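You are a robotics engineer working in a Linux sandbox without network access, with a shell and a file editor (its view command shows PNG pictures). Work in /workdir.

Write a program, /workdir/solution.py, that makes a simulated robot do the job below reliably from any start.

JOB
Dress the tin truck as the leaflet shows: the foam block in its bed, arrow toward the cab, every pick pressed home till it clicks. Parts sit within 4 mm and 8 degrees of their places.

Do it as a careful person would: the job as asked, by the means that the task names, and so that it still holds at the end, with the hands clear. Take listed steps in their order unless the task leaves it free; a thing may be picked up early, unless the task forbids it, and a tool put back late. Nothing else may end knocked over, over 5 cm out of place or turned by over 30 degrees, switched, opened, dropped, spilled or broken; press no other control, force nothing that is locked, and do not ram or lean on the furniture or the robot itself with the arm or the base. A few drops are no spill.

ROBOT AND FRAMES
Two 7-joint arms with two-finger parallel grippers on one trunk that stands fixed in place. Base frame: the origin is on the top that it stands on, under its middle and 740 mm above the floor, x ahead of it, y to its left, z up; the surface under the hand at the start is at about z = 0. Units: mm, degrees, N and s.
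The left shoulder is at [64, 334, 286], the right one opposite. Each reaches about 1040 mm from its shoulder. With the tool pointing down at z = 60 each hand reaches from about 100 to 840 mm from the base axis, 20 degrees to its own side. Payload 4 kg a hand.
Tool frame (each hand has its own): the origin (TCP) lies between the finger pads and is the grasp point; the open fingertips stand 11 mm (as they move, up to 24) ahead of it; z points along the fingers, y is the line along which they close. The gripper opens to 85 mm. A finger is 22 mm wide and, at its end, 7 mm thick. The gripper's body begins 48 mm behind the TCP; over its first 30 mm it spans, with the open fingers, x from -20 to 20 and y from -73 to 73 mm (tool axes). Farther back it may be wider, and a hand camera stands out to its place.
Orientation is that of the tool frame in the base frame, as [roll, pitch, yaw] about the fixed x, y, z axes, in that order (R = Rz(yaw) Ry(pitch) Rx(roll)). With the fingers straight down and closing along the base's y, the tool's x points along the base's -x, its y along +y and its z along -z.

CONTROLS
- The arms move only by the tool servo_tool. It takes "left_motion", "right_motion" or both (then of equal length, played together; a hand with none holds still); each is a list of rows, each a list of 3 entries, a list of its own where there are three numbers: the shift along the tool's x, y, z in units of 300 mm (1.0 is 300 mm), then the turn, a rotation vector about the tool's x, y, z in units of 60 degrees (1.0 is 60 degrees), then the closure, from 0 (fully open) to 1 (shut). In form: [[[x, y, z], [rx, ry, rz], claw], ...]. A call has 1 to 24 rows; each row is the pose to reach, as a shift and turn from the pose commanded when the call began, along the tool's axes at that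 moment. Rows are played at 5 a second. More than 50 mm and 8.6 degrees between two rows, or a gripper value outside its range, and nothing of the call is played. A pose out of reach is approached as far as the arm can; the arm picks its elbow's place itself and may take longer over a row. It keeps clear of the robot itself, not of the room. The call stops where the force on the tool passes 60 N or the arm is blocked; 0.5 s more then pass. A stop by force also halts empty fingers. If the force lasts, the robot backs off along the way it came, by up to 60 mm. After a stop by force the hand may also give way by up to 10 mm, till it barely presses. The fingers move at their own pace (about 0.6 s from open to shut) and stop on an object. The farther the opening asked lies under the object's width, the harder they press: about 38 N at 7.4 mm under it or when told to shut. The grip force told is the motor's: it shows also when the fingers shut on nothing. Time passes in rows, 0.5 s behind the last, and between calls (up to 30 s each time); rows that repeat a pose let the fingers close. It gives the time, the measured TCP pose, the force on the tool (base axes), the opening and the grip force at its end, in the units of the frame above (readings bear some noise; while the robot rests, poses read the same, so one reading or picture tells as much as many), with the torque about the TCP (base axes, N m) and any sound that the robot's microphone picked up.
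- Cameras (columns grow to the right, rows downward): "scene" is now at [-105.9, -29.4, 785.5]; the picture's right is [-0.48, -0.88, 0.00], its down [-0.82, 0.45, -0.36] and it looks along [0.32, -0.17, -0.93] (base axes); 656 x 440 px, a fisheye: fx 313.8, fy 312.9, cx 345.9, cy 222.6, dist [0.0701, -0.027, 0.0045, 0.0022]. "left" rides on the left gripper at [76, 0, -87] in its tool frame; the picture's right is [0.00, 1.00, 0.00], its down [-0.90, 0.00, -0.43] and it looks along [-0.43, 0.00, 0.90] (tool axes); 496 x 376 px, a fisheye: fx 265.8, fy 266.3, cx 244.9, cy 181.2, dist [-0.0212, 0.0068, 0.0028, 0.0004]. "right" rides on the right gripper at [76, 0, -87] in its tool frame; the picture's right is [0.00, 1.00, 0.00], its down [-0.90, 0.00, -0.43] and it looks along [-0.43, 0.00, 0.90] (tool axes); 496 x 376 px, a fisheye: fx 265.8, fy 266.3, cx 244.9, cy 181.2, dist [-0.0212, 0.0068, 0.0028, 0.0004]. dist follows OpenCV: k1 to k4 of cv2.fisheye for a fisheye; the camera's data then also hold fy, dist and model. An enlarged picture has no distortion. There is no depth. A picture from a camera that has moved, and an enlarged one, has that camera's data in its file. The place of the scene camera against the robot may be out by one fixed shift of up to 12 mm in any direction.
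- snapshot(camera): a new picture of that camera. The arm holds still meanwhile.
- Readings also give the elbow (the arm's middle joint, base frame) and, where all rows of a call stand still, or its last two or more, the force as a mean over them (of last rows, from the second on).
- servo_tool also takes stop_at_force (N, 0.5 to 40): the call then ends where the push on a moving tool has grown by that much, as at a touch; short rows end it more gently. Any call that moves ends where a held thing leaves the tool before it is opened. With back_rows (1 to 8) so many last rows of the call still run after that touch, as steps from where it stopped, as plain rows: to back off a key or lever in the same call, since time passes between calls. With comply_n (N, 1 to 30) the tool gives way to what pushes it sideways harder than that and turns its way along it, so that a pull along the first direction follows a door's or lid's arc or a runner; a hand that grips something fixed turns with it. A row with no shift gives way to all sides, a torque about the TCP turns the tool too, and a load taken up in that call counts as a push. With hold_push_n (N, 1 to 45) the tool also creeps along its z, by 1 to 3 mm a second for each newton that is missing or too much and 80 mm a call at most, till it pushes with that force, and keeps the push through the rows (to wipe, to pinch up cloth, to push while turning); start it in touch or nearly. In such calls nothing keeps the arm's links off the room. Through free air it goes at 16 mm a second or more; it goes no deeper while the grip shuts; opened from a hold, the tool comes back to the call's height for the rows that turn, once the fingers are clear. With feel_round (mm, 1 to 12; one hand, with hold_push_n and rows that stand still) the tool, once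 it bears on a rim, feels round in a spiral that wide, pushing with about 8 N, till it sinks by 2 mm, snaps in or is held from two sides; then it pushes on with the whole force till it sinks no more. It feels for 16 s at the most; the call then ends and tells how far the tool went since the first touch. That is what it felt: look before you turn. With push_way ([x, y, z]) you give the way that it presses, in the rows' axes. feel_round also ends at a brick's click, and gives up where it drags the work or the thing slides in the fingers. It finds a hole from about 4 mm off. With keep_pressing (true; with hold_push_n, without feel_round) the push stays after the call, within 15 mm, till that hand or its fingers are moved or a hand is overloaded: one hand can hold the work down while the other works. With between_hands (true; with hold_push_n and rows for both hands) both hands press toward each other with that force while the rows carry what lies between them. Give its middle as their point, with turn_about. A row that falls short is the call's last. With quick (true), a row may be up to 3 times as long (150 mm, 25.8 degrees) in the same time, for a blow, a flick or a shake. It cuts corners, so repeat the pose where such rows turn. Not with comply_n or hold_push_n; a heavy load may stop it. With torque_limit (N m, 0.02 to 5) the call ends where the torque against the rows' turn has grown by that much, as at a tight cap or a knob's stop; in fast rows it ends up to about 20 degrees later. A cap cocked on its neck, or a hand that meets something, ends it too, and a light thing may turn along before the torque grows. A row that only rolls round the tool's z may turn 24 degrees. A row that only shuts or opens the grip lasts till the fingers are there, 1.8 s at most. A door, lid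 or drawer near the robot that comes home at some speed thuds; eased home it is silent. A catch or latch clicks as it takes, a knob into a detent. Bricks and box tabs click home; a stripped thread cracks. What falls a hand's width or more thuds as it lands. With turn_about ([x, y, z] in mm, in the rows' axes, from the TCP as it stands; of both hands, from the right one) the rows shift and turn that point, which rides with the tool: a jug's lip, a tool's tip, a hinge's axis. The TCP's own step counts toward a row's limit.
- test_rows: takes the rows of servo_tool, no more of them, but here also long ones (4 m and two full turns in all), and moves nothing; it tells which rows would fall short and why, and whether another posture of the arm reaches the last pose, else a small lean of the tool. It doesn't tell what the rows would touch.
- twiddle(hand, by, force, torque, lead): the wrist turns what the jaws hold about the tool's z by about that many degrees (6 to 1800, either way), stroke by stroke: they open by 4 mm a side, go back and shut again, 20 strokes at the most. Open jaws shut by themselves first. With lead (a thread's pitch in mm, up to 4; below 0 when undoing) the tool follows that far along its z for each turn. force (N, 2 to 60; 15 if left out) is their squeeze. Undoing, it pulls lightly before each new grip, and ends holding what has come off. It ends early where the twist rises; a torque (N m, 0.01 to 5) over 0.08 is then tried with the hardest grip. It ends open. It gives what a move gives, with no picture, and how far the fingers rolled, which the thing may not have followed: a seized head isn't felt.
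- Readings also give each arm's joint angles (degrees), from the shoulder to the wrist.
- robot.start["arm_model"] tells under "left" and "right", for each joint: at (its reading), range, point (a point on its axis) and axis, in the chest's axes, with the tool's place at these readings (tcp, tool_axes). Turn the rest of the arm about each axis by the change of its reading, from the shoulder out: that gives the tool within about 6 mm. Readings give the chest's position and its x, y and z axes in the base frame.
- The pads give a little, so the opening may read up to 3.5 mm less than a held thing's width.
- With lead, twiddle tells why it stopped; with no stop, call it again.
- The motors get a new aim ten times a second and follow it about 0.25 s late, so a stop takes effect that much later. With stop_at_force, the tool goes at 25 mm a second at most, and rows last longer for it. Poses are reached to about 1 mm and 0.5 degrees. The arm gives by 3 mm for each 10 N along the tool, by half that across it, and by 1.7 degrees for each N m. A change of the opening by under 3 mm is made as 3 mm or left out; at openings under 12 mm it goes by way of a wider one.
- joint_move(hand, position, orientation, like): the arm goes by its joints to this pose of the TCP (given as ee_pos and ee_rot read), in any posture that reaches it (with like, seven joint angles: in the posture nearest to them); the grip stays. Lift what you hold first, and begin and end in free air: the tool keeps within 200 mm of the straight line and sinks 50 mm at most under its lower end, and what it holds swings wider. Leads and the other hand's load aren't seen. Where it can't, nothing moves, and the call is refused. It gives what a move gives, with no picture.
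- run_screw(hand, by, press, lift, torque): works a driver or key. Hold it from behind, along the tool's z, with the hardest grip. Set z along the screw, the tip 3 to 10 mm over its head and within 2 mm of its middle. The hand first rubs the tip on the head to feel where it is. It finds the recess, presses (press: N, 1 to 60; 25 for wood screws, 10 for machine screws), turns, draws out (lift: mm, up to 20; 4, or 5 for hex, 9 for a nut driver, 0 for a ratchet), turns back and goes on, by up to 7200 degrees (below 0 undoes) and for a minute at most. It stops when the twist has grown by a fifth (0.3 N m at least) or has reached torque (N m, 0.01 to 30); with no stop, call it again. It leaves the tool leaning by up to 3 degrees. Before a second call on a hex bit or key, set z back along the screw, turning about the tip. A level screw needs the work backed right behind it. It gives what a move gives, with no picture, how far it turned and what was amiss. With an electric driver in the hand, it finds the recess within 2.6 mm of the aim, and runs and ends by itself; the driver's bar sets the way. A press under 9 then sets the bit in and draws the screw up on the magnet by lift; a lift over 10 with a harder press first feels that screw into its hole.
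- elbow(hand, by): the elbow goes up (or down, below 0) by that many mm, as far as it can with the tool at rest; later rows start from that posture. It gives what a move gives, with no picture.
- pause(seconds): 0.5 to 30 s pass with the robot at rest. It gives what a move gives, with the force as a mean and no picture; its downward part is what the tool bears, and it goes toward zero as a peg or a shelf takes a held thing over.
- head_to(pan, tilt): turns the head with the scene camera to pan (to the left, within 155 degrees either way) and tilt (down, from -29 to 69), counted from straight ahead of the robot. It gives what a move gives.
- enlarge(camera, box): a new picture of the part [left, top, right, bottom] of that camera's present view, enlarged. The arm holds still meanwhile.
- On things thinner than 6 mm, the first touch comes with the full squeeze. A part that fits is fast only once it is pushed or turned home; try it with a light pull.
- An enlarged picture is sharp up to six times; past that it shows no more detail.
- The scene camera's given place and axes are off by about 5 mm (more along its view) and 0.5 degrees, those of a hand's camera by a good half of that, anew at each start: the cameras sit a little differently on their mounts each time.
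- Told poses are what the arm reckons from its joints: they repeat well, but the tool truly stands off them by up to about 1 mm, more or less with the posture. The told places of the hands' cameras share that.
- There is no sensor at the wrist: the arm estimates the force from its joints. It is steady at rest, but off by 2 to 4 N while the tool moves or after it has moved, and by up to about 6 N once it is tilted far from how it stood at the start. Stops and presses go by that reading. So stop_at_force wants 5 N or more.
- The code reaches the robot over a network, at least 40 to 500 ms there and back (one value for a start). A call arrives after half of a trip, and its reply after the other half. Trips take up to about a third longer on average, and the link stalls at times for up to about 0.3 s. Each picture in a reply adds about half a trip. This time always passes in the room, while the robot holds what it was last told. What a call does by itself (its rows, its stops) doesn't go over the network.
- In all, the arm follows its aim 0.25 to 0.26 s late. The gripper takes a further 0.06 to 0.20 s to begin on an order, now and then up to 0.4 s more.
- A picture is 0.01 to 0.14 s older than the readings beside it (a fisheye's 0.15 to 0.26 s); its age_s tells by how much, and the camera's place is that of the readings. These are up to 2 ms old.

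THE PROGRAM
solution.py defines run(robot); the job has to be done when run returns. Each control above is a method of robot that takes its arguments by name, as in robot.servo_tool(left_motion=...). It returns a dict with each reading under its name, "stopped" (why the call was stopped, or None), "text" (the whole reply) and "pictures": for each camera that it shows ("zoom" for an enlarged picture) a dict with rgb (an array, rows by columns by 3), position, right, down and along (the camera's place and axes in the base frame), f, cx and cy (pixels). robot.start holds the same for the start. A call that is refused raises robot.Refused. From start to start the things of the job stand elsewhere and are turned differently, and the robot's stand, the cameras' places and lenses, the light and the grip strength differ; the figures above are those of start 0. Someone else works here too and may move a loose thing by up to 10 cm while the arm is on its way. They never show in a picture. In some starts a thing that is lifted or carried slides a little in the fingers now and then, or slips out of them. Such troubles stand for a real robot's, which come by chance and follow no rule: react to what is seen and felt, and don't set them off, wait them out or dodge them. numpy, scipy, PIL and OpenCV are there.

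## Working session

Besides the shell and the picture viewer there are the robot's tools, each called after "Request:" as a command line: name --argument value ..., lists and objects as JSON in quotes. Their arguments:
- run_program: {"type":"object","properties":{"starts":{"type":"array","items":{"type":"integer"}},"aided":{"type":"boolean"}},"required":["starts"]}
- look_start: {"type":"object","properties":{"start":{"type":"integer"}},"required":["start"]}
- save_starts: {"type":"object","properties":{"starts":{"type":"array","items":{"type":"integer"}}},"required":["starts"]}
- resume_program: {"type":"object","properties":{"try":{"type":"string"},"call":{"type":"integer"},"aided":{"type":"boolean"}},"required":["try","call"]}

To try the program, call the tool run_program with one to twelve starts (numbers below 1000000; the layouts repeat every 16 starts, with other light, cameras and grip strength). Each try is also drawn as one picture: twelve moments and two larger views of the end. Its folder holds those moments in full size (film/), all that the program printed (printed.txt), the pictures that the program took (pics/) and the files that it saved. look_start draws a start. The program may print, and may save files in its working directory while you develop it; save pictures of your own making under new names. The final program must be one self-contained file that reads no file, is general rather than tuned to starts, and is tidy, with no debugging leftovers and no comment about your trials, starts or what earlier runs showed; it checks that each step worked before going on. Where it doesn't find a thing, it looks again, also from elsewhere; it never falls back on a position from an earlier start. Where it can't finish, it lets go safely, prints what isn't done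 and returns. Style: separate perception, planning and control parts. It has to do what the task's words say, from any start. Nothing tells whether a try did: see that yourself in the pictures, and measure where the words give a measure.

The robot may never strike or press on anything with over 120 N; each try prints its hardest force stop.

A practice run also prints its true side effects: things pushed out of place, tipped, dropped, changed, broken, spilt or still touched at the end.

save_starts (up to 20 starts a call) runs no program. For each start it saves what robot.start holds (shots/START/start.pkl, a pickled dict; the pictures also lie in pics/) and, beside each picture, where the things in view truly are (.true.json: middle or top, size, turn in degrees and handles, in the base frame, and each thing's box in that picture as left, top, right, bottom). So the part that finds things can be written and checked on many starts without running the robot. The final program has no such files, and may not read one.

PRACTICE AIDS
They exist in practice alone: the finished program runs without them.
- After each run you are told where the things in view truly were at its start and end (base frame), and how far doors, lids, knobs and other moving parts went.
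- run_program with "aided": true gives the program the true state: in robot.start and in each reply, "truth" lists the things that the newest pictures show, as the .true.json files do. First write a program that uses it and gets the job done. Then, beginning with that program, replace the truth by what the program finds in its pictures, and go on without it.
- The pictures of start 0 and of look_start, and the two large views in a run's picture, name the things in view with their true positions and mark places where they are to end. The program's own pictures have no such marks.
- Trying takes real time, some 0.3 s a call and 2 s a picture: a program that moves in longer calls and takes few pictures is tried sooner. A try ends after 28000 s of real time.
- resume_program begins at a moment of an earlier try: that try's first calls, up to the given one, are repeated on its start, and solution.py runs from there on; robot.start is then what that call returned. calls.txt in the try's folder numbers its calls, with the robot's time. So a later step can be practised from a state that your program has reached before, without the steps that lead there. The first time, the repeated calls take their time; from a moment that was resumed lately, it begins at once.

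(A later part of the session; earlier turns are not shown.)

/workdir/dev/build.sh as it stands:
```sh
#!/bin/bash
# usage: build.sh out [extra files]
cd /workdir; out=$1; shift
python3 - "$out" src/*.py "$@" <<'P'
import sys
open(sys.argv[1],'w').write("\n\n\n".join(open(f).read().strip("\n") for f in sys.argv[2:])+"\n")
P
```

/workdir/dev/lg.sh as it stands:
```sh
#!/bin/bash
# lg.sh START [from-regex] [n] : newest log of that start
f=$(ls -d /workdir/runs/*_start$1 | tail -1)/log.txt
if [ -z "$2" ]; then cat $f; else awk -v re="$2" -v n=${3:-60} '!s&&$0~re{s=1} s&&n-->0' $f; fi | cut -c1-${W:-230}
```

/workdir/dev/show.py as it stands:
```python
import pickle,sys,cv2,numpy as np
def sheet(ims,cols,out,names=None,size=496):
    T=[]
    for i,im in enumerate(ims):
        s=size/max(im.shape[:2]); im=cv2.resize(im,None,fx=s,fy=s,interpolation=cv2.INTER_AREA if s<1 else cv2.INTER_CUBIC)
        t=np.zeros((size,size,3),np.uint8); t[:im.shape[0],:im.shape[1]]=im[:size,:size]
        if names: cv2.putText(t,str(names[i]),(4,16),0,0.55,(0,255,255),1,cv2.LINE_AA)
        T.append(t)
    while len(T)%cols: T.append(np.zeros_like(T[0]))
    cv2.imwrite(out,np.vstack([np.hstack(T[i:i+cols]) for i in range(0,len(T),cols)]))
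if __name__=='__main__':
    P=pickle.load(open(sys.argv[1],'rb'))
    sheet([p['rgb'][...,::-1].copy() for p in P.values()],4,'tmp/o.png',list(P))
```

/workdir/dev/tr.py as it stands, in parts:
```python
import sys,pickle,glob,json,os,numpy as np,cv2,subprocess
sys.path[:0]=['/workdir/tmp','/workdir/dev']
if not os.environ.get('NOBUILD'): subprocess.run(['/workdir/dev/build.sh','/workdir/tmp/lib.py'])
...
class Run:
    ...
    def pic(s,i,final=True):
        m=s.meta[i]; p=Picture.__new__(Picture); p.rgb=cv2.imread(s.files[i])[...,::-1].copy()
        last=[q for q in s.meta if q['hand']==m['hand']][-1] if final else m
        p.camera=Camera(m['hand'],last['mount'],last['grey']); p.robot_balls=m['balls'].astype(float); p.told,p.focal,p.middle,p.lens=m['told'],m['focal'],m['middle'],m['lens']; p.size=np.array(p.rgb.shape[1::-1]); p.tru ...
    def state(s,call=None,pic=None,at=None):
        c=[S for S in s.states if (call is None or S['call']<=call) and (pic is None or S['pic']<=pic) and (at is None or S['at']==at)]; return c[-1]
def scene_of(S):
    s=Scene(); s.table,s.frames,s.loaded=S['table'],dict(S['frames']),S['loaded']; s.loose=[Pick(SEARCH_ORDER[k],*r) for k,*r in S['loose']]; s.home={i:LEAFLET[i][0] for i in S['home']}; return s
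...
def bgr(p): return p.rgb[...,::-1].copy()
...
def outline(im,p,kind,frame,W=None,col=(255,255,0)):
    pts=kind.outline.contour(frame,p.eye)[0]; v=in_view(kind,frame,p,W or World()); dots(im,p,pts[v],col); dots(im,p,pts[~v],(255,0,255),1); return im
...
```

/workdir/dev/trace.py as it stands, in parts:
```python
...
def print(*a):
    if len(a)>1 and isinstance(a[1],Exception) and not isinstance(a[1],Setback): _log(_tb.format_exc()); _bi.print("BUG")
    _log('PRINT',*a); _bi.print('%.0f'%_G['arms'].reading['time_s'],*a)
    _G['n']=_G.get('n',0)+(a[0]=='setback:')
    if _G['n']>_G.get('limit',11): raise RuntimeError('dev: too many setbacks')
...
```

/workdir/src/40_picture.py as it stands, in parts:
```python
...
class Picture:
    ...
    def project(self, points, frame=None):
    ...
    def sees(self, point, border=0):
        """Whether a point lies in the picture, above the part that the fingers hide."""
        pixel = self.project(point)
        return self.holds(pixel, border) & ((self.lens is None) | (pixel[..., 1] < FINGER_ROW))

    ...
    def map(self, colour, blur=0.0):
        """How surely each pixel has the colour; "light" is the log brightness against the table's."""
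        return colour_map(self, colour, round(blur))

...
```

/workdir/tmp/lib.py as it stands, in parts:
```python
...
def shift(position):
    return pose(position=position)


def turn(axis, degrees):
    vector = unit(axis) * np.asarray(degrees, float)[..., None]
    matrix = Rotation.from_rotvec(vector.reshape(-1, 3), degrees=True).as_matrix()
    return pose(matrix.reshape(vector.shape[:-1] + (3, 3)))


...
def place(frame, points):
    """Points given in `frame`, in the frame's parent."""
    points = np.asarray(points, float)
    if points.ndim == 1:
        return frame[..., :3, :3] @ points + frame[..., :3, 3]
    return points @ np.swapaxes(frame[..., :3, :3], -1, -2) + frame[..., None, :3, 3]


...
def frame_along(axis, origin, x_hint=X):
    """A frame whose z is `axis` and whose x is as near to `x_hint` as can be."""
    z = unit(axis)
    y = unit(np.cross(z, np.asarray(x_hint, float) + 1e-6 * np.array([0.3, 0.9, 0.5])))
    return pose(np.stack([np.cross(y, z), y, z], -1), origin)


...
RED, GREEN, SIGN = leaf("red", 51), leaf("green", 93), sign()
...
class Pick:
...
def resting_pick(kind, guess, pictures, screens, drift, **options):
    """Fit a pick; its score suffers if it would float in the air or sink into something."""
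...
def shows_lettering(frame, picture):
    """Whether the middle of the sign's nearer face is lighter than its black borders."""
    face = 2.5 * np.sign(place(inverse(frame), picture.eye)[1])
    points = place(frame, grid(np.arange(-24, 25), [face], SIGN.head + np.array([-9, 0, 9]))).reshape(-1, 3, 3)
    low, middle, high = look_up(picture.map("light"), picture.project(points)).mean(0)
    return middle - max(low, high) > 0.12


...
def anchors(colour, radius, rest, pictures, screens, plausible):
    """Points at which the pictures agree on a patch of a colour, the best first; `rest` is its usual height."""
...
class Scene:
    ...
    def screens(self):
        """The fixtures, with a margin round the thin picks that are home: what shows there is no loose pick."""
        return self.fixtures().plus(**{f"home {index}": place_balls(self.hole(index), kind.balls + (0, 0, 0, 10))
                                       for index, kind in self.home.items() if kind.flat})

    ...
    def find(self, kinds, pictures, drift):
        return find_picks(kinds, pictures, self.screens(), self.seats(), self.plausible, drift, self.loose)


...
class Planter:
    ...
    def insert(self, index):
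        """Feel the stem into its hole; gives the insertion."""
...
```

View /workdir/tmp/a.png

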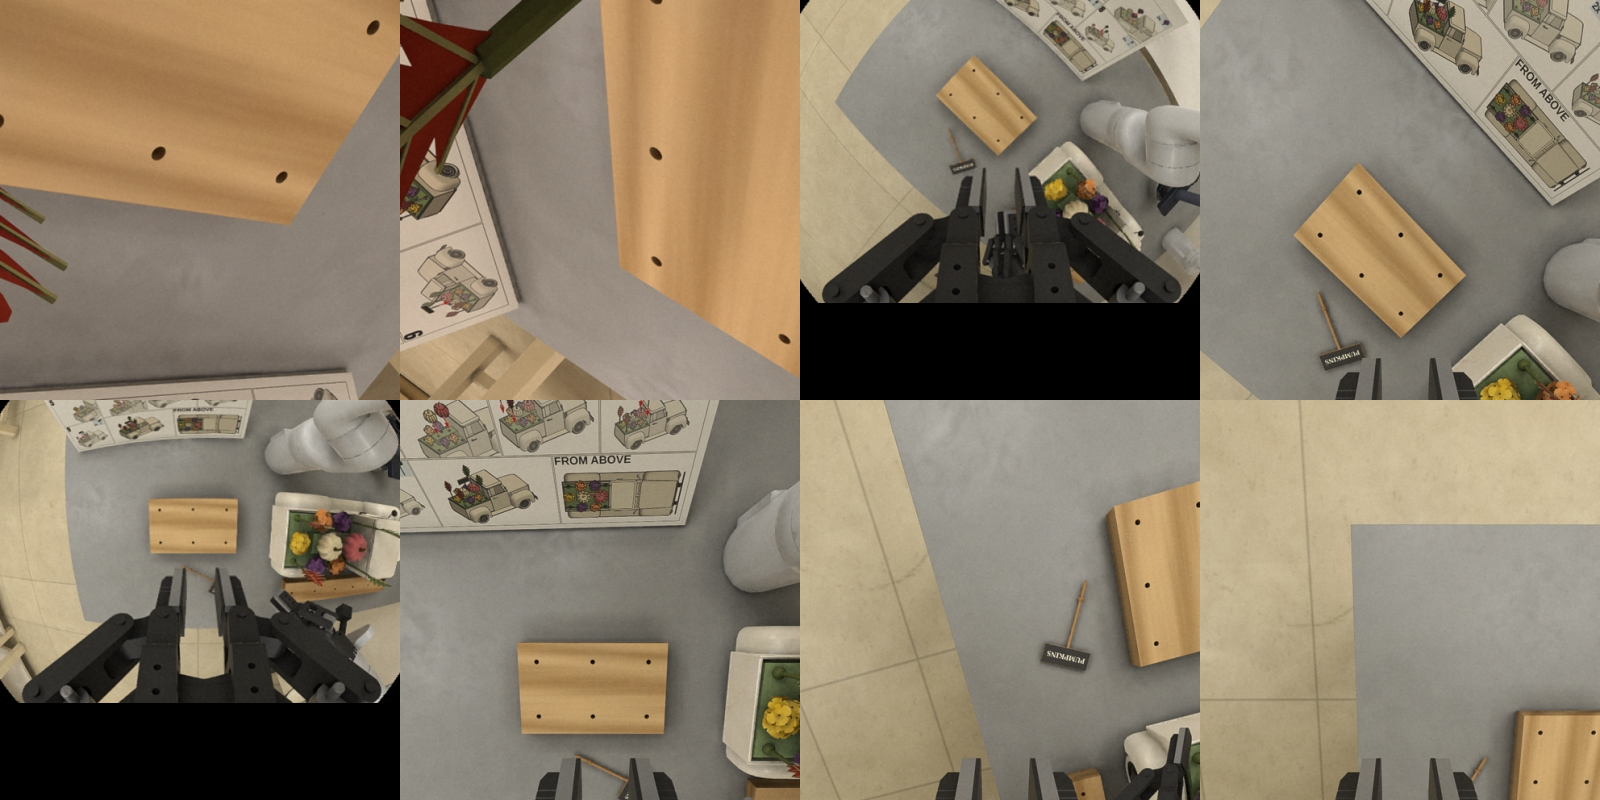

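```bash
cd /workdir; W=170 dev/lg.sh 65 . 2000 | awk '$1>1190 && $1<1260' | grep -v inhand | cut -c1-170 | head -30; W=200 dev/lg.sh 65 "find .<|examine|take |PRINT" 2000 | awk '$1>1770' | cut -c1-190 | head; sed -n 55,280p src/44_picks.py
```

```text
1196.7 #551 p112   follow_foam True [ 0.4 -0.8 -0. ] 0.0 [ 242.7 -280.    46.7]
1196.7 #551 p112   truth [('bare tin ', [245.0, -148.0, 124.0], 90.0, 0), ('floral fo', [244.0, -280.0, 102.0], 91.0, 0)]
1196.7 #551 p112  = show True 
1196.7 #551 p112  measure
1196.7 #553 p114  insert 8
1204.8 #556 p114     . r [ 199.7 -348.1  280.9] F [0.8 3.5 0. ] gap 7.6 39.0  
1206.1 #557 p114     . r [ 201.  -348.8  274.1] F [-0.7  1.   2.3] gap 7.6 38.3  
1211.0 #558 p114     . r [ 200.7 -348.3  260.4] F [0.1 3.  0.7] gap 7.6 39.0  
1213.2 #559 p114     . r [ 200.3 -348.2  248.5] F [-0.9  2.1  0.2] gap 7.6 38.7  
1213.2 #559 p114  = insert <ins yaw91 short0 c1.3> 
1213.2 #559 p114  push_home right [[ 200.4 -348.4  241.2] z[  7  26 -96] x[  3 -97 -25]]
1215.2 #560 p114     . r [ 201.  -349.1  241.7] F [ 1.4  0.8 10.5] gap 7.6 38.3  snap
1216.3 #561 p114  = push_home True 
1217.7 #562 p114    . r [ 200.5 -348.6  240.5] F [0.9 1.1 0.7] gap 14.4 0.1  
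1219.5 #563 p114 plant 9
1219.5 #563 p114  examine <green leaf [ 213. -531.   41.] ax[-71  70   4] s0.75 sp2.5 err[2.6 2.5 2.3] dt-3(t91) dyaw3>
1227.6 #568 p116  = examine (<green leaf [ 209. -532.   40.] ax[-68  73  -3] s0.76 sp1.0 err[-1.   1.3  1.1] dt1(t91) dyaw0>,()) 
1227.6 #568 p116  = best_taking <right <stem z-20 lean100 bite5.4 op22> c7.6 dep[0. 0. 0.]> 
1227.6 #568 p116  take <green leaf [ 209. -532.   40.] ax[-68  73  -3] s0.76 sp1.0 err[-1.   1.3  1.1] dt1(t91) dyaw0> <right <stem z-20 lean100 bite5.4 op22> c7.6 dep[0.
1231.8 #569 p116     . r [ 261.4 -488.7  167.3] F [1.4 0.3 0.1] gap 22.4 0.1  
1235.8 #571 p116   aim_again right <green leaf [ 209. -532.   40.] ax[-68  73  -3] s0.76 sp1.0 err[-1.   1.3  1.1] dt1(t91) dyaw0> <stem z-20 lean100 bite5.4 op22> ()
1235.8 #572 p117   = aim_again [[ 269.2 -595.9   60.8] z[-10  11 -99] x[ 67 -72 -15]] 
1238.3 #573 p117     . r [ 271.5 -598.9   86.4] F [1.1 1.4 1. ] gap 22.4 0.0  
1240.6 #574 p117     . r [ 269.2 -595.4   60.5] F [-0.4  2.1  0.6] gap 22.4 0.1  
1242.2 #575 p117     . r [ 269.3 -595.5   60.7] F [0.9 2.  1.8] gap 5.2 36.1  
1246.2 #576 p117     . r [ 269.5 -595.7  131.2] F [-0.5  1.7 -1.9] gap 5.2 36.2  
1246.2 #576 p117  hand_over <face z136 lean15 bite9.0 op24>
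1247.9 #577 p117     . l [ 211.8 -161.   299.8] F [ 1.  -1.5  0.5] gap 24.0 0.2  
1247.9 #577 p117   park left
1774.2 #807 p176   = find () 
1780.9 #811 p178   = find () 
1792.2 #815 p180   = find () 
1796.3 #818 p182   = find (<sign [ 390. -441.   25.] ax[-40 -89 -23] s0.41 sp15.3 err[24.  86.3 20.6] dt12(t91) dyaw12>) 
1802.2 #821 p184   = find () 
1806.9 #824 p186   = find () 
1812.0 #825 p186   joint_move right [-15.   2. -19.  87.   1.  80.  -4.] [ 4.  1. -0. 88.  1. 80. -4.] None None
1812.0 #827 p188   = find () 
1820.0 #830 p190   = find () 
1827.7 #834 p192   = find () 
    return free


def pick_score(kind, views, inset=1.5):
    """How well a pick shows in (picture, frames, samples in view) triples: 1 at best."""
    stem = kind.outline.part == "stem"
    total, count = 0.2 * UNSEEN, 0.2
    for picture, frames, free in views:
        inside, outside = edge_values(kind.outline, frames, picture, np.where(stem, inset, 2.5 if kind is SIGN else 5))
        value = inside - np.where(stem | (kind is SIGN), 1, 0.6) * outside
        seen = np.isfinite(value) & free
        total, count = total + np.where(seen, value, 0), count + seen
    return (total / count) @ np.where(stem, kind.stem_share / stem.sum(), (1 - kind.stem_share) / (~stem).sum())


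def edge_offsets(outline, frame, picture, reach):
    """For each sample: its place, its outward direction, how far out the edge is seen, and how clearly."""
    points, normals = outline.contour(frame, picture.eye)
    steps = np.linspace(-1, 1, 29) * (reach + 1.5 + 1.5 * outline.slack[:, None])
    values = picture.read(outline.colour, points[:, None] + normals[:, None] * steps[..., None])
    seen = np.isfinite(values).all(1)
    values, rows = np.nan_to_num(values), np.arange(len(points))
    total = np.cumsum(values - 0.5, 1)
    run = total - np.minimum(np.minimum.accumulate(total, 1), 0)
    last = run.argmax(1)
    after = np.minimum(last + 1, 28)
    spacing = steps[:, 1] - steps[:, 0]
    share = (values[rows, last] - 0.5) / np.maximum(values[rows, last] - values[rows, after], 1e-3)
    clear = np.clip(run[rows, last] * spacing / 0.8, 0, 1) * (last < 27) * seen
    return points, normals, steps[rows, last] + np.clip(share, 0, 1) * spacing, clear


def fit_pick(kind, guess, pictures, screens, drift, handle=None, slack=(15, 15, 15, 20, 20, 30),
             reaches=(7, 5, 3, 2, 1.5, 1)):
    """Fit a pick to the edges in the pictures.

    `drift` is how far each camera may be off. `slack` is how far the guess may be off, along and about the axes
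    of `handle`. The colours may show a flat pick's stem and head somewhat swollen or shrunk.
    """
    handle = guess @ shift(kind.head * Z) if handle is None else handle
    slacks = [(off, off, off, 0.4, 1.5) for off in np.broadcast_to(drift, len(pictures))]
    prior = 1 / np.concatenate([slack, *slacks]) ** 2
    parts = (kind.outline.part[:, None] == ["stem", "head"]) & kind.flat
    steps, frame = np.zeros(len(prior)), guess
    for reach in reaches:
        rows = []
        for index, picture in enumerate(pictures):
            own, swell = np.split(6 + 5 * index + np.arange(5), [3])
            points, normals, offset, clear = edge_offsets(kind.outline, shift(steps[own]) @ frame, picture, reach)
            slope = np.zeros((len(points), len(steps)))
            slope[:, :3], slope[:, own], slope[:, swell] = normals @ handle[:3, :3], normals, parts
            slope[:, 3:6] = np.radians(np.cross(points - place(handle, steps[:3]), normals) @ handle[:3, :3])
            noise = np.hypot(kind.outline.slack, 0.4 / picture.pixels_per_mm(points[0]))
            rows.append((slope, offset - parts @ steps[swell], clear * in_view(kind, frame, picture, screens), noise))
        slopes, offsets, clear, noise = map(np.concatenate, zip(*rows))
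        change = np.zeros(len(steps))
        for tolerance in (reach, reach / 2, reach / 4, reach / 4):
            weight = clear / noise ** 2 / (1 + (offsets - slopes @ change) ** 2 / (noise ** 2 + tolerance ** 2)) ** 2
            information = (slopes.T * weight) @ slopes + np.diag(prior)
            change = np.linalg.solve(information, slopes.T @ (weight * offsets) - prior * steps)
        steps += change
        frame = handle @ nudge(steps[:6]) @ inverse(handle) @ guess
    views = [(picture, shift(offset) @ frame, in_view(kind, frame, picture, screens))
             for picture, offset in zip(pictures, steps[6:].reshape(-1, 5)[:, :3])]
    ends = place(inverse(handle) @ frame, [kind.tip, kind.head * Z])
    levers = [np.hstack([np.eye(3), np.radians(np.cross(np.eye(3), end)).T]) for end in ends]
    covariance = np.linalg.inv(information)[:6, :6]
    spread = np.sqrt(max(np.linalg.eigvalsh(lever @ covariance @ lever.T)[-1] for lever in levers))
    return Pick(kind, frame, float(pick_score(kind, views)), float(spread))


def best_fit(fitted, kind, guess):
    """The best of the fits from several starts along the stem: a flat pick has few edges that run across it."""
    fits = [fitted(guess @ shift(step * Z)) for step in ((0, -5, 5, -10, 10) if kind.flat else (0,))]
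    return max(fits, key=lambda fit: fit.score - 0.004 * np.linalg.norm(fit.frame[:3, 3] - guess[:3, 3]))


def resting_pick(kind, guess, pictures, screens, drift, **options):
    """Fit a pick; its score suffers if it would float in the air or sink into something."""
    pick = fit_pick(kind, guess, pictures, screens, drift, **options)
    balls = pick.balls
    gaps = screens.gaps(balls)
    sunk = -min(gaps[kind.balls[:, 2] > 0].min(), (balls[:, 2] - balls[:, 3]).min())
    pick.score -= 0.01 * (max(0, sunk - 3 * drift - 3) + max(0, gaps.min() - 3 * drift - 3))
    if kind is SIGN and not any(shows_lettering(pick.frame, picture) for picture in pictures):
        pick.score -= 0.25
    return pick


def settled(pick, pictures, screens, drift):
    """The better fit of a flat pick that is nearly level on the table: it rests on its collar and its head."""
    kind, along = pick.kind, unit(pick.frame[:3, 2] * (1, 1, 0))
    if not kind.flat or pick.middle[2] > 20:
        return pick
    collar = 4.5 if kind is SIGN else 7
    frame = frame_along(along + (kind.girth / 2 - collar) / kind.top * Z, pick.frame[:3, 3] * (1, 1, 0) + collar * Z,
                        np.cross(Z, along))
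    fit = best_fit(lambda start: fit_pick(kind, start, pictures, screens, drift, slack=(10, 0.3, 10, 0.2, 10, 1)), kind, frame)
    return fit if fit.score > pick.score - 0.04 else pick


def shows_lettering(frame, picture):
    """Whether the middle of the sign's nearer face is lighter than its black borders."""
    face = 2.5 * np.sign(place(inverse(frame), picture.eye)[1])
    points = place(frame, grid(np.arange(-24, 25), [face], SIGN.head + np.array([-9, 0, 9]))).reshape(-1, 3, 3)
    low, middle, high = look_up(picture.map("light"), picture.project(points)).mean(0)
    return middle - max(low, high) > 0.12


@functools.lru_cache(maxsize=None)
def attitudes(count, rolls, sweep=180):
    """Turns whose z axes are spread evenly over all directions; x is level at the first roll."""
    height, heading = 1 - (2 * np.arange(count) + 1) / count, np.arange(count) * 137.508
    frames = turn(Z, heading) @ turn(X, np.degrees(np.arccos(height)))
    return (frames[:, None] @ turn(Z, np.arange(rolls) * sweep / rolls)).reshape(-1, 4, 4)


def rough_scores(kind, frames, pictures):
    return pick_score(kind, [(picture, frames, True) for picture in pictures], 2.8)


def frames_through(kind, anchor, height, pictures):
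    """The likeliest frames of a pick whose axis, at `height`, passes through `anchor`."""
    frames = shift(anchor) @ attitudes(*((1500, 3) if kind.flat else (500, 1))) @ shift(-height * Z)
    frames = frames[place(frames, [kind.tip, kind.top * Z])[..., 2].min(1) > -12]
    scores = rough_scores(kind, frames, pictures) + 0.03 * frames[:, 2, 2] * (not kind.flat)
    for _ in range(3):
        best = frames[scores.argmax()]
        scores[angle_between(frames[:, :3, 2], best[:3, 2]) < 12] = -1
        yield best


def peaks(picture, colour, size):
    """Pixels at which a patch of a colour, about `size` pixels in radius, stands out, and by how much."""
    shrink = max(1, int(size / 4))
    small = cv2.resize(picture.map(colour), None, fx=1 / shrink, fy=1 / shrink, interpolation=cv2.INTER_AREA)
    patch, round_it = (cv2.GaussianBlur(small, (0, 0), share * size / shrink) for share in (0.55, 1.3))
    response = 2 * (patch - round_it)
    rows, columns = np.nonzero((response >= cv2.dilate(response, np.ones((7, 7)))) & (response > 0.2))
    return zip((np.column_stack([columns, rows]) + 0.5) * shrink - 0.5, response[rows, columns])


def anchors(colour, radius, rest, pictures, screens, plausible):
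    """Points at which the pictures agree on a patch of a colour, the best first; `rest` is its usual height."""
    heights, found = np.arange(4, 230, 4.0), []
    sizes = {picture: radius * picture.pixels_per_mm(picture.aim(rest)) for picture in pictures}
    for picture in pictures:
        for pixel, response in peaks(picture, colour, sizes[picture]):
            points = picture.on_level(np.tile(pixel, (len(heights), 1)), heights[:, None])
            total, count = np.zeros(len(heights)), np.full(len(heights), 0.3)
            for other in pictures:
                share = other.sees(points, 3) * unit(other.eye - points)[:, 2] ** 2
                if share.any():
                    share *= shows(other, points, screens, 3)
                    total += share * np.nan_to_num(look_up(other.map(colour, 0.3 * sizes[other]), other.project(points)))
                    count += share
            agreement = total / count + 0.1 * np.exp(-((heights - rest) / 15) ** 2)
            best = agreement.argmax()
            if shows(picture, points[best, None], screens, 0)[0] and unit(picture.eye - points[best])[2] > 0.25:
                found.append((agreement[best] * np.sqrt(response) * (1 if picture.lens is None else 0.8), points[best]))
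    points = []
    for _, point in sorted(found, key=lambda item: -item[0]):
        if all(np.linalg.norm(point - other) > 22 for other in points) and plausible(point):
            points.append(point)
    return points


def shows(picture, points, screens, border=5):
    """Whether points lie in a picture and none of the screens stands well in front of them."""
    offsets = points - picture.eye
    return picture.sees(points, border) & (screens.depth(picture.eye, unit(offsets)) > np.linalg.norm(offsets, axis=-1) - 45)


def clearest(pictures, point, screens, count=4):
    """The pictures that show a point best."""
    seeing = [picture for picture in pictures if shows(picture, point[None], screens)[0]]
    return sorted(seeing, key=lambda picture: -picture.pixels_per_mm(point) * unit(picture.eye - point)[2])[:count]


def candidates(kind, count, pictures, screens, seats, plausible, drift, known):
    """Picks of a kind that the pictures may show: standing in one of the seats, or at a patch of colour."""
    found = []
    for seat in seats:
        frames = seat[None]
        if kind.flat:
            frames = (seat @ shift(grid([-6, 0, 6], [-6, 0, 6], [0]))[:, None] @ turn(Z, ROLLS[:12])).reshape(-1, 4, 4)
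        showing = clearest(pictures, place(seat, kind.head * Z), screens)
        scores = rough_scores(kind, frames, showing) if showing else np.zeros(1)
        if scores.max() > 0.2:
            found.append(resting_pick(kind, frames[scores.argmax()], showing, screens, drift, slack=SEATED_SLACK))
    rest = 5 if kind.flat else kind.girth / 2
    searches = [(kind.colour, 13 if kind.flat else 0.45 * kind.girth, rest, kind.head), ("stem", 6, rest + 2, 3)]
    for colour, radius, rest, height in searches[:1 if kind is SIGN else 2]:
        tries = count + 3
        for anchor in anchors(colour, radius, rest, pictures, screens, plausible):
            clear = [pick for pick in distinct(found, known) if pick.score > CLEAR]
            if len(clear) >= count or not tries:
                break
            if all(ball_room(pick.balls, np.array([[*anchor, 0]])) > 8 for pick in clear + known):
                showing, tries = clearest(pictures, anchor, screens), tries - 1
                found += [resting_pick(kind, frame, showing, screens, drift)
                          for frame in (frames_through(kind, anchor, height, showing) if showing else ())]
    return [pick for pick in found if pick.score > LIKELY and plausible(pick.head)]


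def distinct(picks, known=()):
    """The best of the picks, without those that stand for the same thing as a better or a known one."""
    kept = []
    for pick in sorted(picks, key=lambda pick: -pick.score):
        if not any(pick.overlaps(other) for other in [*kept, *known]):
            kept.append(pick)
    return kept


def find_picks(wanted, pictures, screens, seats, plausible, drift, known=()):
    """As many as can be found of the `wanted` kinds, other than the `known` picks."""
    found, chosen = [], []
    for kind in sorted(set(wanted), key=SEARCH_ORDER.index):
        clear = [pick for pick in found if pick.score > CLEAR]
        found += candidates(kind, wanted.count(kind), pictures, screens, seats, plausible, drift, [*known, *clear])
    for pick in sorted(found, key=lambda pick: -pick.score):
        if sum(other.kind is pick.kind for other in chosen) < wanted.count(pick.kind):
            chosen += distinct([pick], [*known, *chosen])
    return chosen
```

```bash
cd /workdir; export OMP_NUM_THREADS=1; cat > tmp/a.py <<'EOF'
from tr import *
R=Run(65,'028'); S=R.state(call=721); sc=scene_of(S); sc.loose=[]
P=[R.pic(i) for i in (141,142,149,150)]
ax=turn(Z,-118)[:3,0]; F=frame_along(ax,np.array([366,-527,4.]),np.cross(Z,ax))@shift(-35*Z); T=Pick(SIGN,F); print(T.head)
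print([a.round() for a in anchors('black',13,5,P,sc.screens(),sc.plausible)])
f=resting_pick(SIGN,F,P,sc.screens(),2.5); print(f.score,f.middle,[shows_lettering(f.frame,p) for p in P])
ims=[]
for p in P[1::2]:
    u=p.project(T.middle).round().astype(int); s=(slice(max(0,u[1]-70),u[1]+70),slice(u[0]-70,u[0]+70))
    ims+=[bgr(p)[s],cv2.cvtColor((p.map('black')*255).astype('u1'),8)[s],cv2.cvtColor((p.map('dowel')*255).astype('u1'),8)[s],outline(bgr(p),p,SIGN,f.frame)[s]]
    print(p.rgb[tuple(p.project(place(F,(20,-2.5,72))).round().astype(int)[::-1])],p.camera.grey,p.rgb[u[1],u[0]-50])
sheet(ims,4,'tmp/a.png',size=350)
EOF
PYTHONPATH=$PYTHONPATH:dev python tmp/a.py; sed -n 1,110p src/40_picture.py
```

```text
[ 344.4 -567.6    4. ]
[array([ 413., -490.,    4.]), array([ 132., -330.,    4.]), array([ 373., -468.,    4.]), array([ 445., -377.,  164.]), array([ 362., -302.,    4.]), array([ 554., -351.,    4.]), array([ 112., -347.,    4.]), array([ 130., -260.,    4.]), array([ 106., -287.,    4.]), array([ 353., -479.,  152.]), array([ 333., -490.,   88.]), array([ 342., -329.,    4.]), array([ 211., -436.,    4.]), array([ 104., -294.,   44.]), array([ 386., -495.,    4.]), array([ 374., -390.,  224.]), array([ 250., -437.,    4.]), array([ 307., -477.,   12.]), array([ 406., -322.,    4.]), array([ 305., -538.,    8.]), array([ 132., -211.,    4.]), array([ 306., -572.,    8.]), array([ 284., -407.,  132.]), array([ 305., -604.,   12.]), array([ 313., -368.,   40.]), array([ 226., -360.,    4.]), array([  10., -560.,  188.]), array([ 304., -626.,    8.]), array([  42., -592.,  220.]), array([ 188., -332.,  152.]), array([  71., -542.,  228.]), array([  22., -702.,   52.]), array([ 137., -175.,    4.]), array([  75., -617.,  228.]), array([   3., -420.,    4.]), array([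 187., -324.,  128.]), array([ 188., -356.,  152.]), array([  52., -665.,  108.]), array([  25., -370.,    4.]), array([ 164., -480.,    4.]), array([  68., -382.,    4.]), array([  64., -485.,  208.]), array([ 324., -560.,   68.]), array([  22., -515.,  184.]), array([  33., -747.,    4.]), array([  26., -458.,    4.]), array([  27., -500.,    4.]), array([   1., -523.,  172.]), array([  30., -617.,    4.]), array([  31., -662.,    4.]), array([  45., -543.,  208.]), array([ 432., -270.,    4.]), array([ 481., -284.,    4.]), array([ 569., -307.,    4.]), array([ 401., -401.,    4.]), array([  60., -514.,  212.]), array([  51., -570.,  220.]), array([  31., -773.,    4.])]
-0.1653931286047175 [ 365.  -529.3    2.3] [np.False_, np.False_, np.False_, np.False_]
[133 132 121] [0.  0.1] [134 132 123]
[148 145 136] [0.  0.1] [144 141 132]
# =============================================================================
# Perception: pictures
# =============================================================================

# Each colour is a stretch in the plane (log red/green, log green/blue), counted from the table's grey.
PALETTE = {
    "grey": [(-0.08, -0.1), (0.0, 0.02)], "tin": [(0.0, 0.07), (0.02, 0.1)], "cream": [(0.02, 0.16), (0.06, 0.26)],
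    "wood": [(0.14, 0.27), (0.23, 0.43)], "orange": [(0.31, 0.45), (0.6, 0.85)], "yellow": [(0.1, 0.72), (0.25, 1.6)],
    "red": [(0.42, 0.27), (1.1, 0.36)], "pink": [(0.42, -0.01), (0.7, -0.04)], "purple": [(0.2, -0.26), (0.55, -0.7)],
    "stem": [(-0.07, 0.31), (-0.13, 0.6)], "foam": [(-0.16, 0.27), (-0.18, 0.36)]}
CHROMA_LOW, CHROMA_STEP, CHROMA_CELLS = -0.9, 0.0125, 208


@functools.lru_cache(maxsize=None)
def colour_table():
    """For each colour, how surely each cell of the chroma plane belongs to it."""
    cells = grid(*[CHROMA_LOW + CHROMA_STEP * (np.arange(CHROMA_CELLS) + 0.5)] * 2)
    distances = []
    for a, b in map(np.array, PALETTE.values()):
        share = np.clip((cells - a) @ (b - a) / np.sum((b - a) ** 2), 0, 1)
        distances.append(np.linalg.norm(cells - a - share[:, None] * (b - a), axis=1))
    likelihood = np.exp((np.min(distances, 0) - distances) / 0.025)
    return dict(zip(PALETTE, (likelihood / likelihood.sum(0)).astype(np.float32)))


@dataclass(eq=False)
class Camera:
    name: str
    mount: np.ndarray = field(default_factory=lambda: np.eye(4))      # its true place, from its told one
    grey: np.ndarray = field(default_factory=lambda: np.zeros(2))     # the chroma that it gives the table


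class Picture:
    """A picture with its camera's place and lens, and the robot's parts (as balls) that may hide things in it."""

    def __init__(self, data, camera, robot_balls):
        self.rgb, self.camera, self.robot_balls = np.asarray(data["rgb"]), camera, robot_balls
        axes = Rotation.from_matrix(np.array([data["right"], data["down"], data["along"]], float).T).as_matrix()
        self.told = pose(axes, data["position"])
        self.focal = np.array([data["f"], data.get("fy", data["f"])], float)
        self.middle = np.array([data["cx"], data["cy"]], float)
        self.lens = np.array(data["dist"]) if data.get("model") == "fisheye" else None
        self.size = np.array(self.rgb.shape[1::-1])

    @property
    def frame(self):
        return self.told @ self.camera.mount

    @property
    def eye(self):
        return self.frame[:3, 3]

    def _lens_factor(self, angle):
        return np.polyval(np.append(self.lens[::-1], 1), angle * angle)

    def project(self, points, frame=None):
        frame = self.frame if frame is None else frame
        local = (points - frame[:3, 3]) @ frame[:3, :3]
        if self.lens is None:
            scale = 1 / np.maximum(local[..., 2], 1e-3)
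        else:
            off = np.maximum(np.hypot(local[..., 0], local[..., 1]), 1e-6)
            angle = np.arctan2(off, local[..., 2])
            scale = angle * self._lens_factor(angle) / off
        return local[..., :2] * scale[..., None] * self.focal + self.middle

    def rays(self, pixels):
        flat = (np.asarray(pixels, float) - self.middle) / self.focal
        if self.lens is None:
            depth = np.ones(flat.shape[:-1])
        else:
            angle = off = np.maximum(np.linalg.norm(flat, axis=-1), 1e-6)
            for _ in range(6):
                angle = off / self._lens_factor(angle)
            depth = off / np.tan(angle)
        return unit(np.concatenate([flat, depth[..., None]], -1)) @ self.frame[:3, :3].T

    def on_level(self, pixels, height):
        """Where the pixels' rays meet a level plane."""
        rays = self.rays(pixels)
        return self.eye + rays * ((height - self.eye[2]) / np.minimum(rays[..., 2:], -1e-3))

    def aim(self, height):
        """Where the middle of the view meets a level plane."""
        ray = self.rays(self.size / (2, 2 if self.lens is None else 3.4))
        return self.eye + ray * (self.eye[2] - height) / max(0.3, -ray[2])

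    def holds(self, pixels, border=0):
        return ((pixels >= border) & (pixels <= self.size - 1 - border)).all(-1)

    def pixels_per_mm(self, point):
        return self.focal[0] / np.linalg.norm(point - self.eye)

    def sees(self, point, border=0):
        """Whether a point lies in the picture, above the part that the fingers hide."""
        pixel = self.project(point)
        return self.holds(pixel, border) & ((self.lens is None) | (pixel[..., 1] < FINGER_ROW))

    def logs(self):
        return np.log(cv2.GaussianBlur(self.rgb.astype(np.float32), (0, 0), 0.7) + 6)

    def chroma(self):
        return -np.diff(self.logs(), axis=-1)

    def cells(self):
        cells = np.clip((self.chroma() - self.camera.grey - CHROMA_LOW) / CHROMA_STEP, 0, CHROMA_CELLS - 1)
        return (cells.astype(int) @ (CHROMA_CELLS, 1)).astype(np.uint16)

    def map(self, colour, blur=0.0):
```

View /workdir/tmp/a.png

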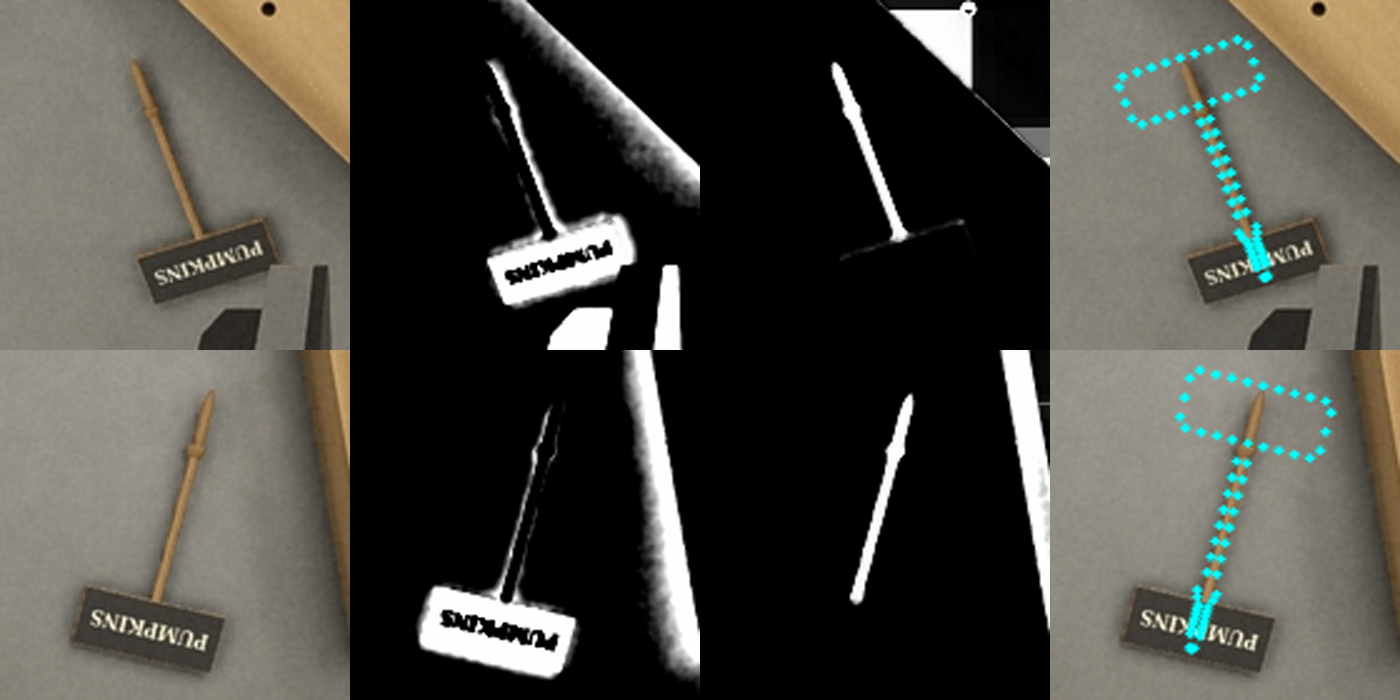

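```bash
cd /workdir; sed -n 110,135p src/40_picture.py; sed -n 1,9p src/44_picks.py; cat > tmp/e.py <<'EOF'
import sys
sys.path.insert(0,'/workdir/dev'); from ed import *
sub('44','''    patch, round_it =''','''    if colour == "black":    # fill in the lettering
        small = cv2.morphologyEx(small, cv2.MORPH_CLOSE, np.ones((3, 3)))
    patch, round_it =''')
sub('44','''    searches = [(kind.colour, 13 if kind.flat else 0.45 * kind.girth, rest, kind.head), ("stem", 6, rest + 2, 3)]
''','''    patch = 20 if kind is SIGN else 13 if kind.flat else 0.45 * kind.girth
    searches = [(kind.colour, patch, rest, kind.head), ("stem", 6, rest + 2, 3)]
''')
EOF
python tmp/e.py; export OMP_NUM_THREADS=1; cat > tmp/a.py <<'EOF'
from tr import *
import time
R=Run(65,'028'); S=R.state(call=721); sc=scene_of(S); sc.loose=[]
ax=turn(Z,62)[:3,0]; F=frame_along(ax,np.array([366,-527,4.]),np.cross(Z,ax))@shift(-35*Z); T=Pick(SIGN,F); print(T.head)
for ids in ((141,142),(141,142,143,144),(149,150),(141,142,149,150),(163,),(164,),(165,),(175,176),(179,180),(181,182),(179,180,181,182),(183,184,181,182)):
    P=[R.pic(i) for i in ids]; t=time.time()
    A=anchors('black',20,5,P,sc.screens(),sc.plausible); d=[np.linalg.norm(a-T.head) for a in A] or [99]
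    f=sc.find([SIGN],P,2.5)
    print(ids,[bool(p.sees(T.head)) for p in P],'rank',np.argmin(d),'off %.0f'%min(d),[(round(q.score,2),q.head-T.head,q.tip-T.tip) for q in f],'%.1f'%(time.time()-t))
EOF
PYTHONPATH=$PYTHONPATH:dev python tmp/a.py
```

```text
    def map(self, colour, blur=0.0):
        """How surely each pixel has the colour; "light" is the log brightness against the table's."""
        return colour_map(self, colour, round(blur))

    def read(self, colours, points, blur=0.0):
        """Map values at points (..., sample, k, 3) with one colour for each sample; nan outside the picture."""
        pixels, values = self.project(points), np.empty(points.shape[:-1], np.float32)
        for colour in set(colours):
            some = np.asarray(colours) == colour
            values[..., some, :] = look_up(self.map(colour, blur), pixels[..., some, :, :])
        return values


@functools.lru_cache(maxsize=130)
def colour_map(picture, colour, blur):
    if blur:
        values = cv2.GaussianBlur(picture.map(colour), (0, 0), blur)
    elif colour == "light":
        light = picture.logs().mean(-1)
        table = light[picture.map("grey") > 0.5]
        values = light - np.percentile(table if table.size > light.size / 8 else light, 60)
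    elif colour == "black":
        values = picture.map("grey+tin+cream") * np.clip((-0.28 - picture.map("light")) / 0.25, 0, 1)
    elif colour == "white":
        values = picture.map("tin+tin+cream") / 2 * np.clip((picture.map("light") + 0.4) / 0.4, 0, 1)
    elif colour == "dowel":    # brown, and thin or darker than the wood round it
# =============================================================================
# Perception: the picks
# =============================================================================

CLEAR, SURE, LIKELY, UNSEEN = 0.6, 0.48, 0.36, 0.3    # scores of a pick, and of its parts that no picture shows
EDGE_ON = 0.25                                        # the sine of the angle under which a flat head shows no face
SEATED_SLACK = (3, 3, 3, 2, 2, 30)                    # of a pick that stands in a hole, in mm and degrees


[ 387.6 -486.4    4. ]
(141, 142) [True, True] rank 1 off 3 [(0.62, array([-4.1, -0.6,  7.2]), array([-3.3, -1. , 10. ]))] 0.7
(141, 142, 143, 144) [True, True, False, True] rank 3 off 3 [(0.56, array([-0.5,  0.3, -2.5]), array([ 0.3, -0.1,  0.6]))] 2.2
(149, 150) [True, True] rank 2 off 8 [(0.66, array([ 2. , -0.1,  5.8]), array([1.6, 0.2, 2.2]))] 0.8
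(141, 142, 149, 150) [True, True, True, True] rank 3 off 10 [(0.64, array([-0. ,  0.3, -1.8]), array([ 0.8, -0. ,  1.2]))] 1.6
(163,) [True] rank 2 off 1 [(0.72, array([-0.4,  0.3, -1.7]), array([-0.3,  0.3,  1. ]))] 0.3
(164,) [False] rank 4 off 84 [] 0.4
(165,) [False] rank 1 off 186 [] 0.5
(175, 176) [False, False] rank 9 off 397 [] 0.7
(179, 180) [False, False] rank 0 off 112 [] 0.5
(181, 182) [True, True] rank 1 off 10 [(0.56, array([ 2.3,  0.9, -7.2]), array([ 3.7,  0.2, -6.4]))] 1.0
(179, 180, 181, 182) [False, False, True, True] rank 1 off 10 [(0.56, array([ 2.3,  0.9, -7.2]), array([ 3.7,  0.2, -6.4]))] 1.4
(183, 184, 181, 182) [False, False, True, True] rank 1 off 10 [(0.56, array([ 2.3,  0.9, -7.2]), array([ 3.7,  0.2, -6.4]))] 1.3
```

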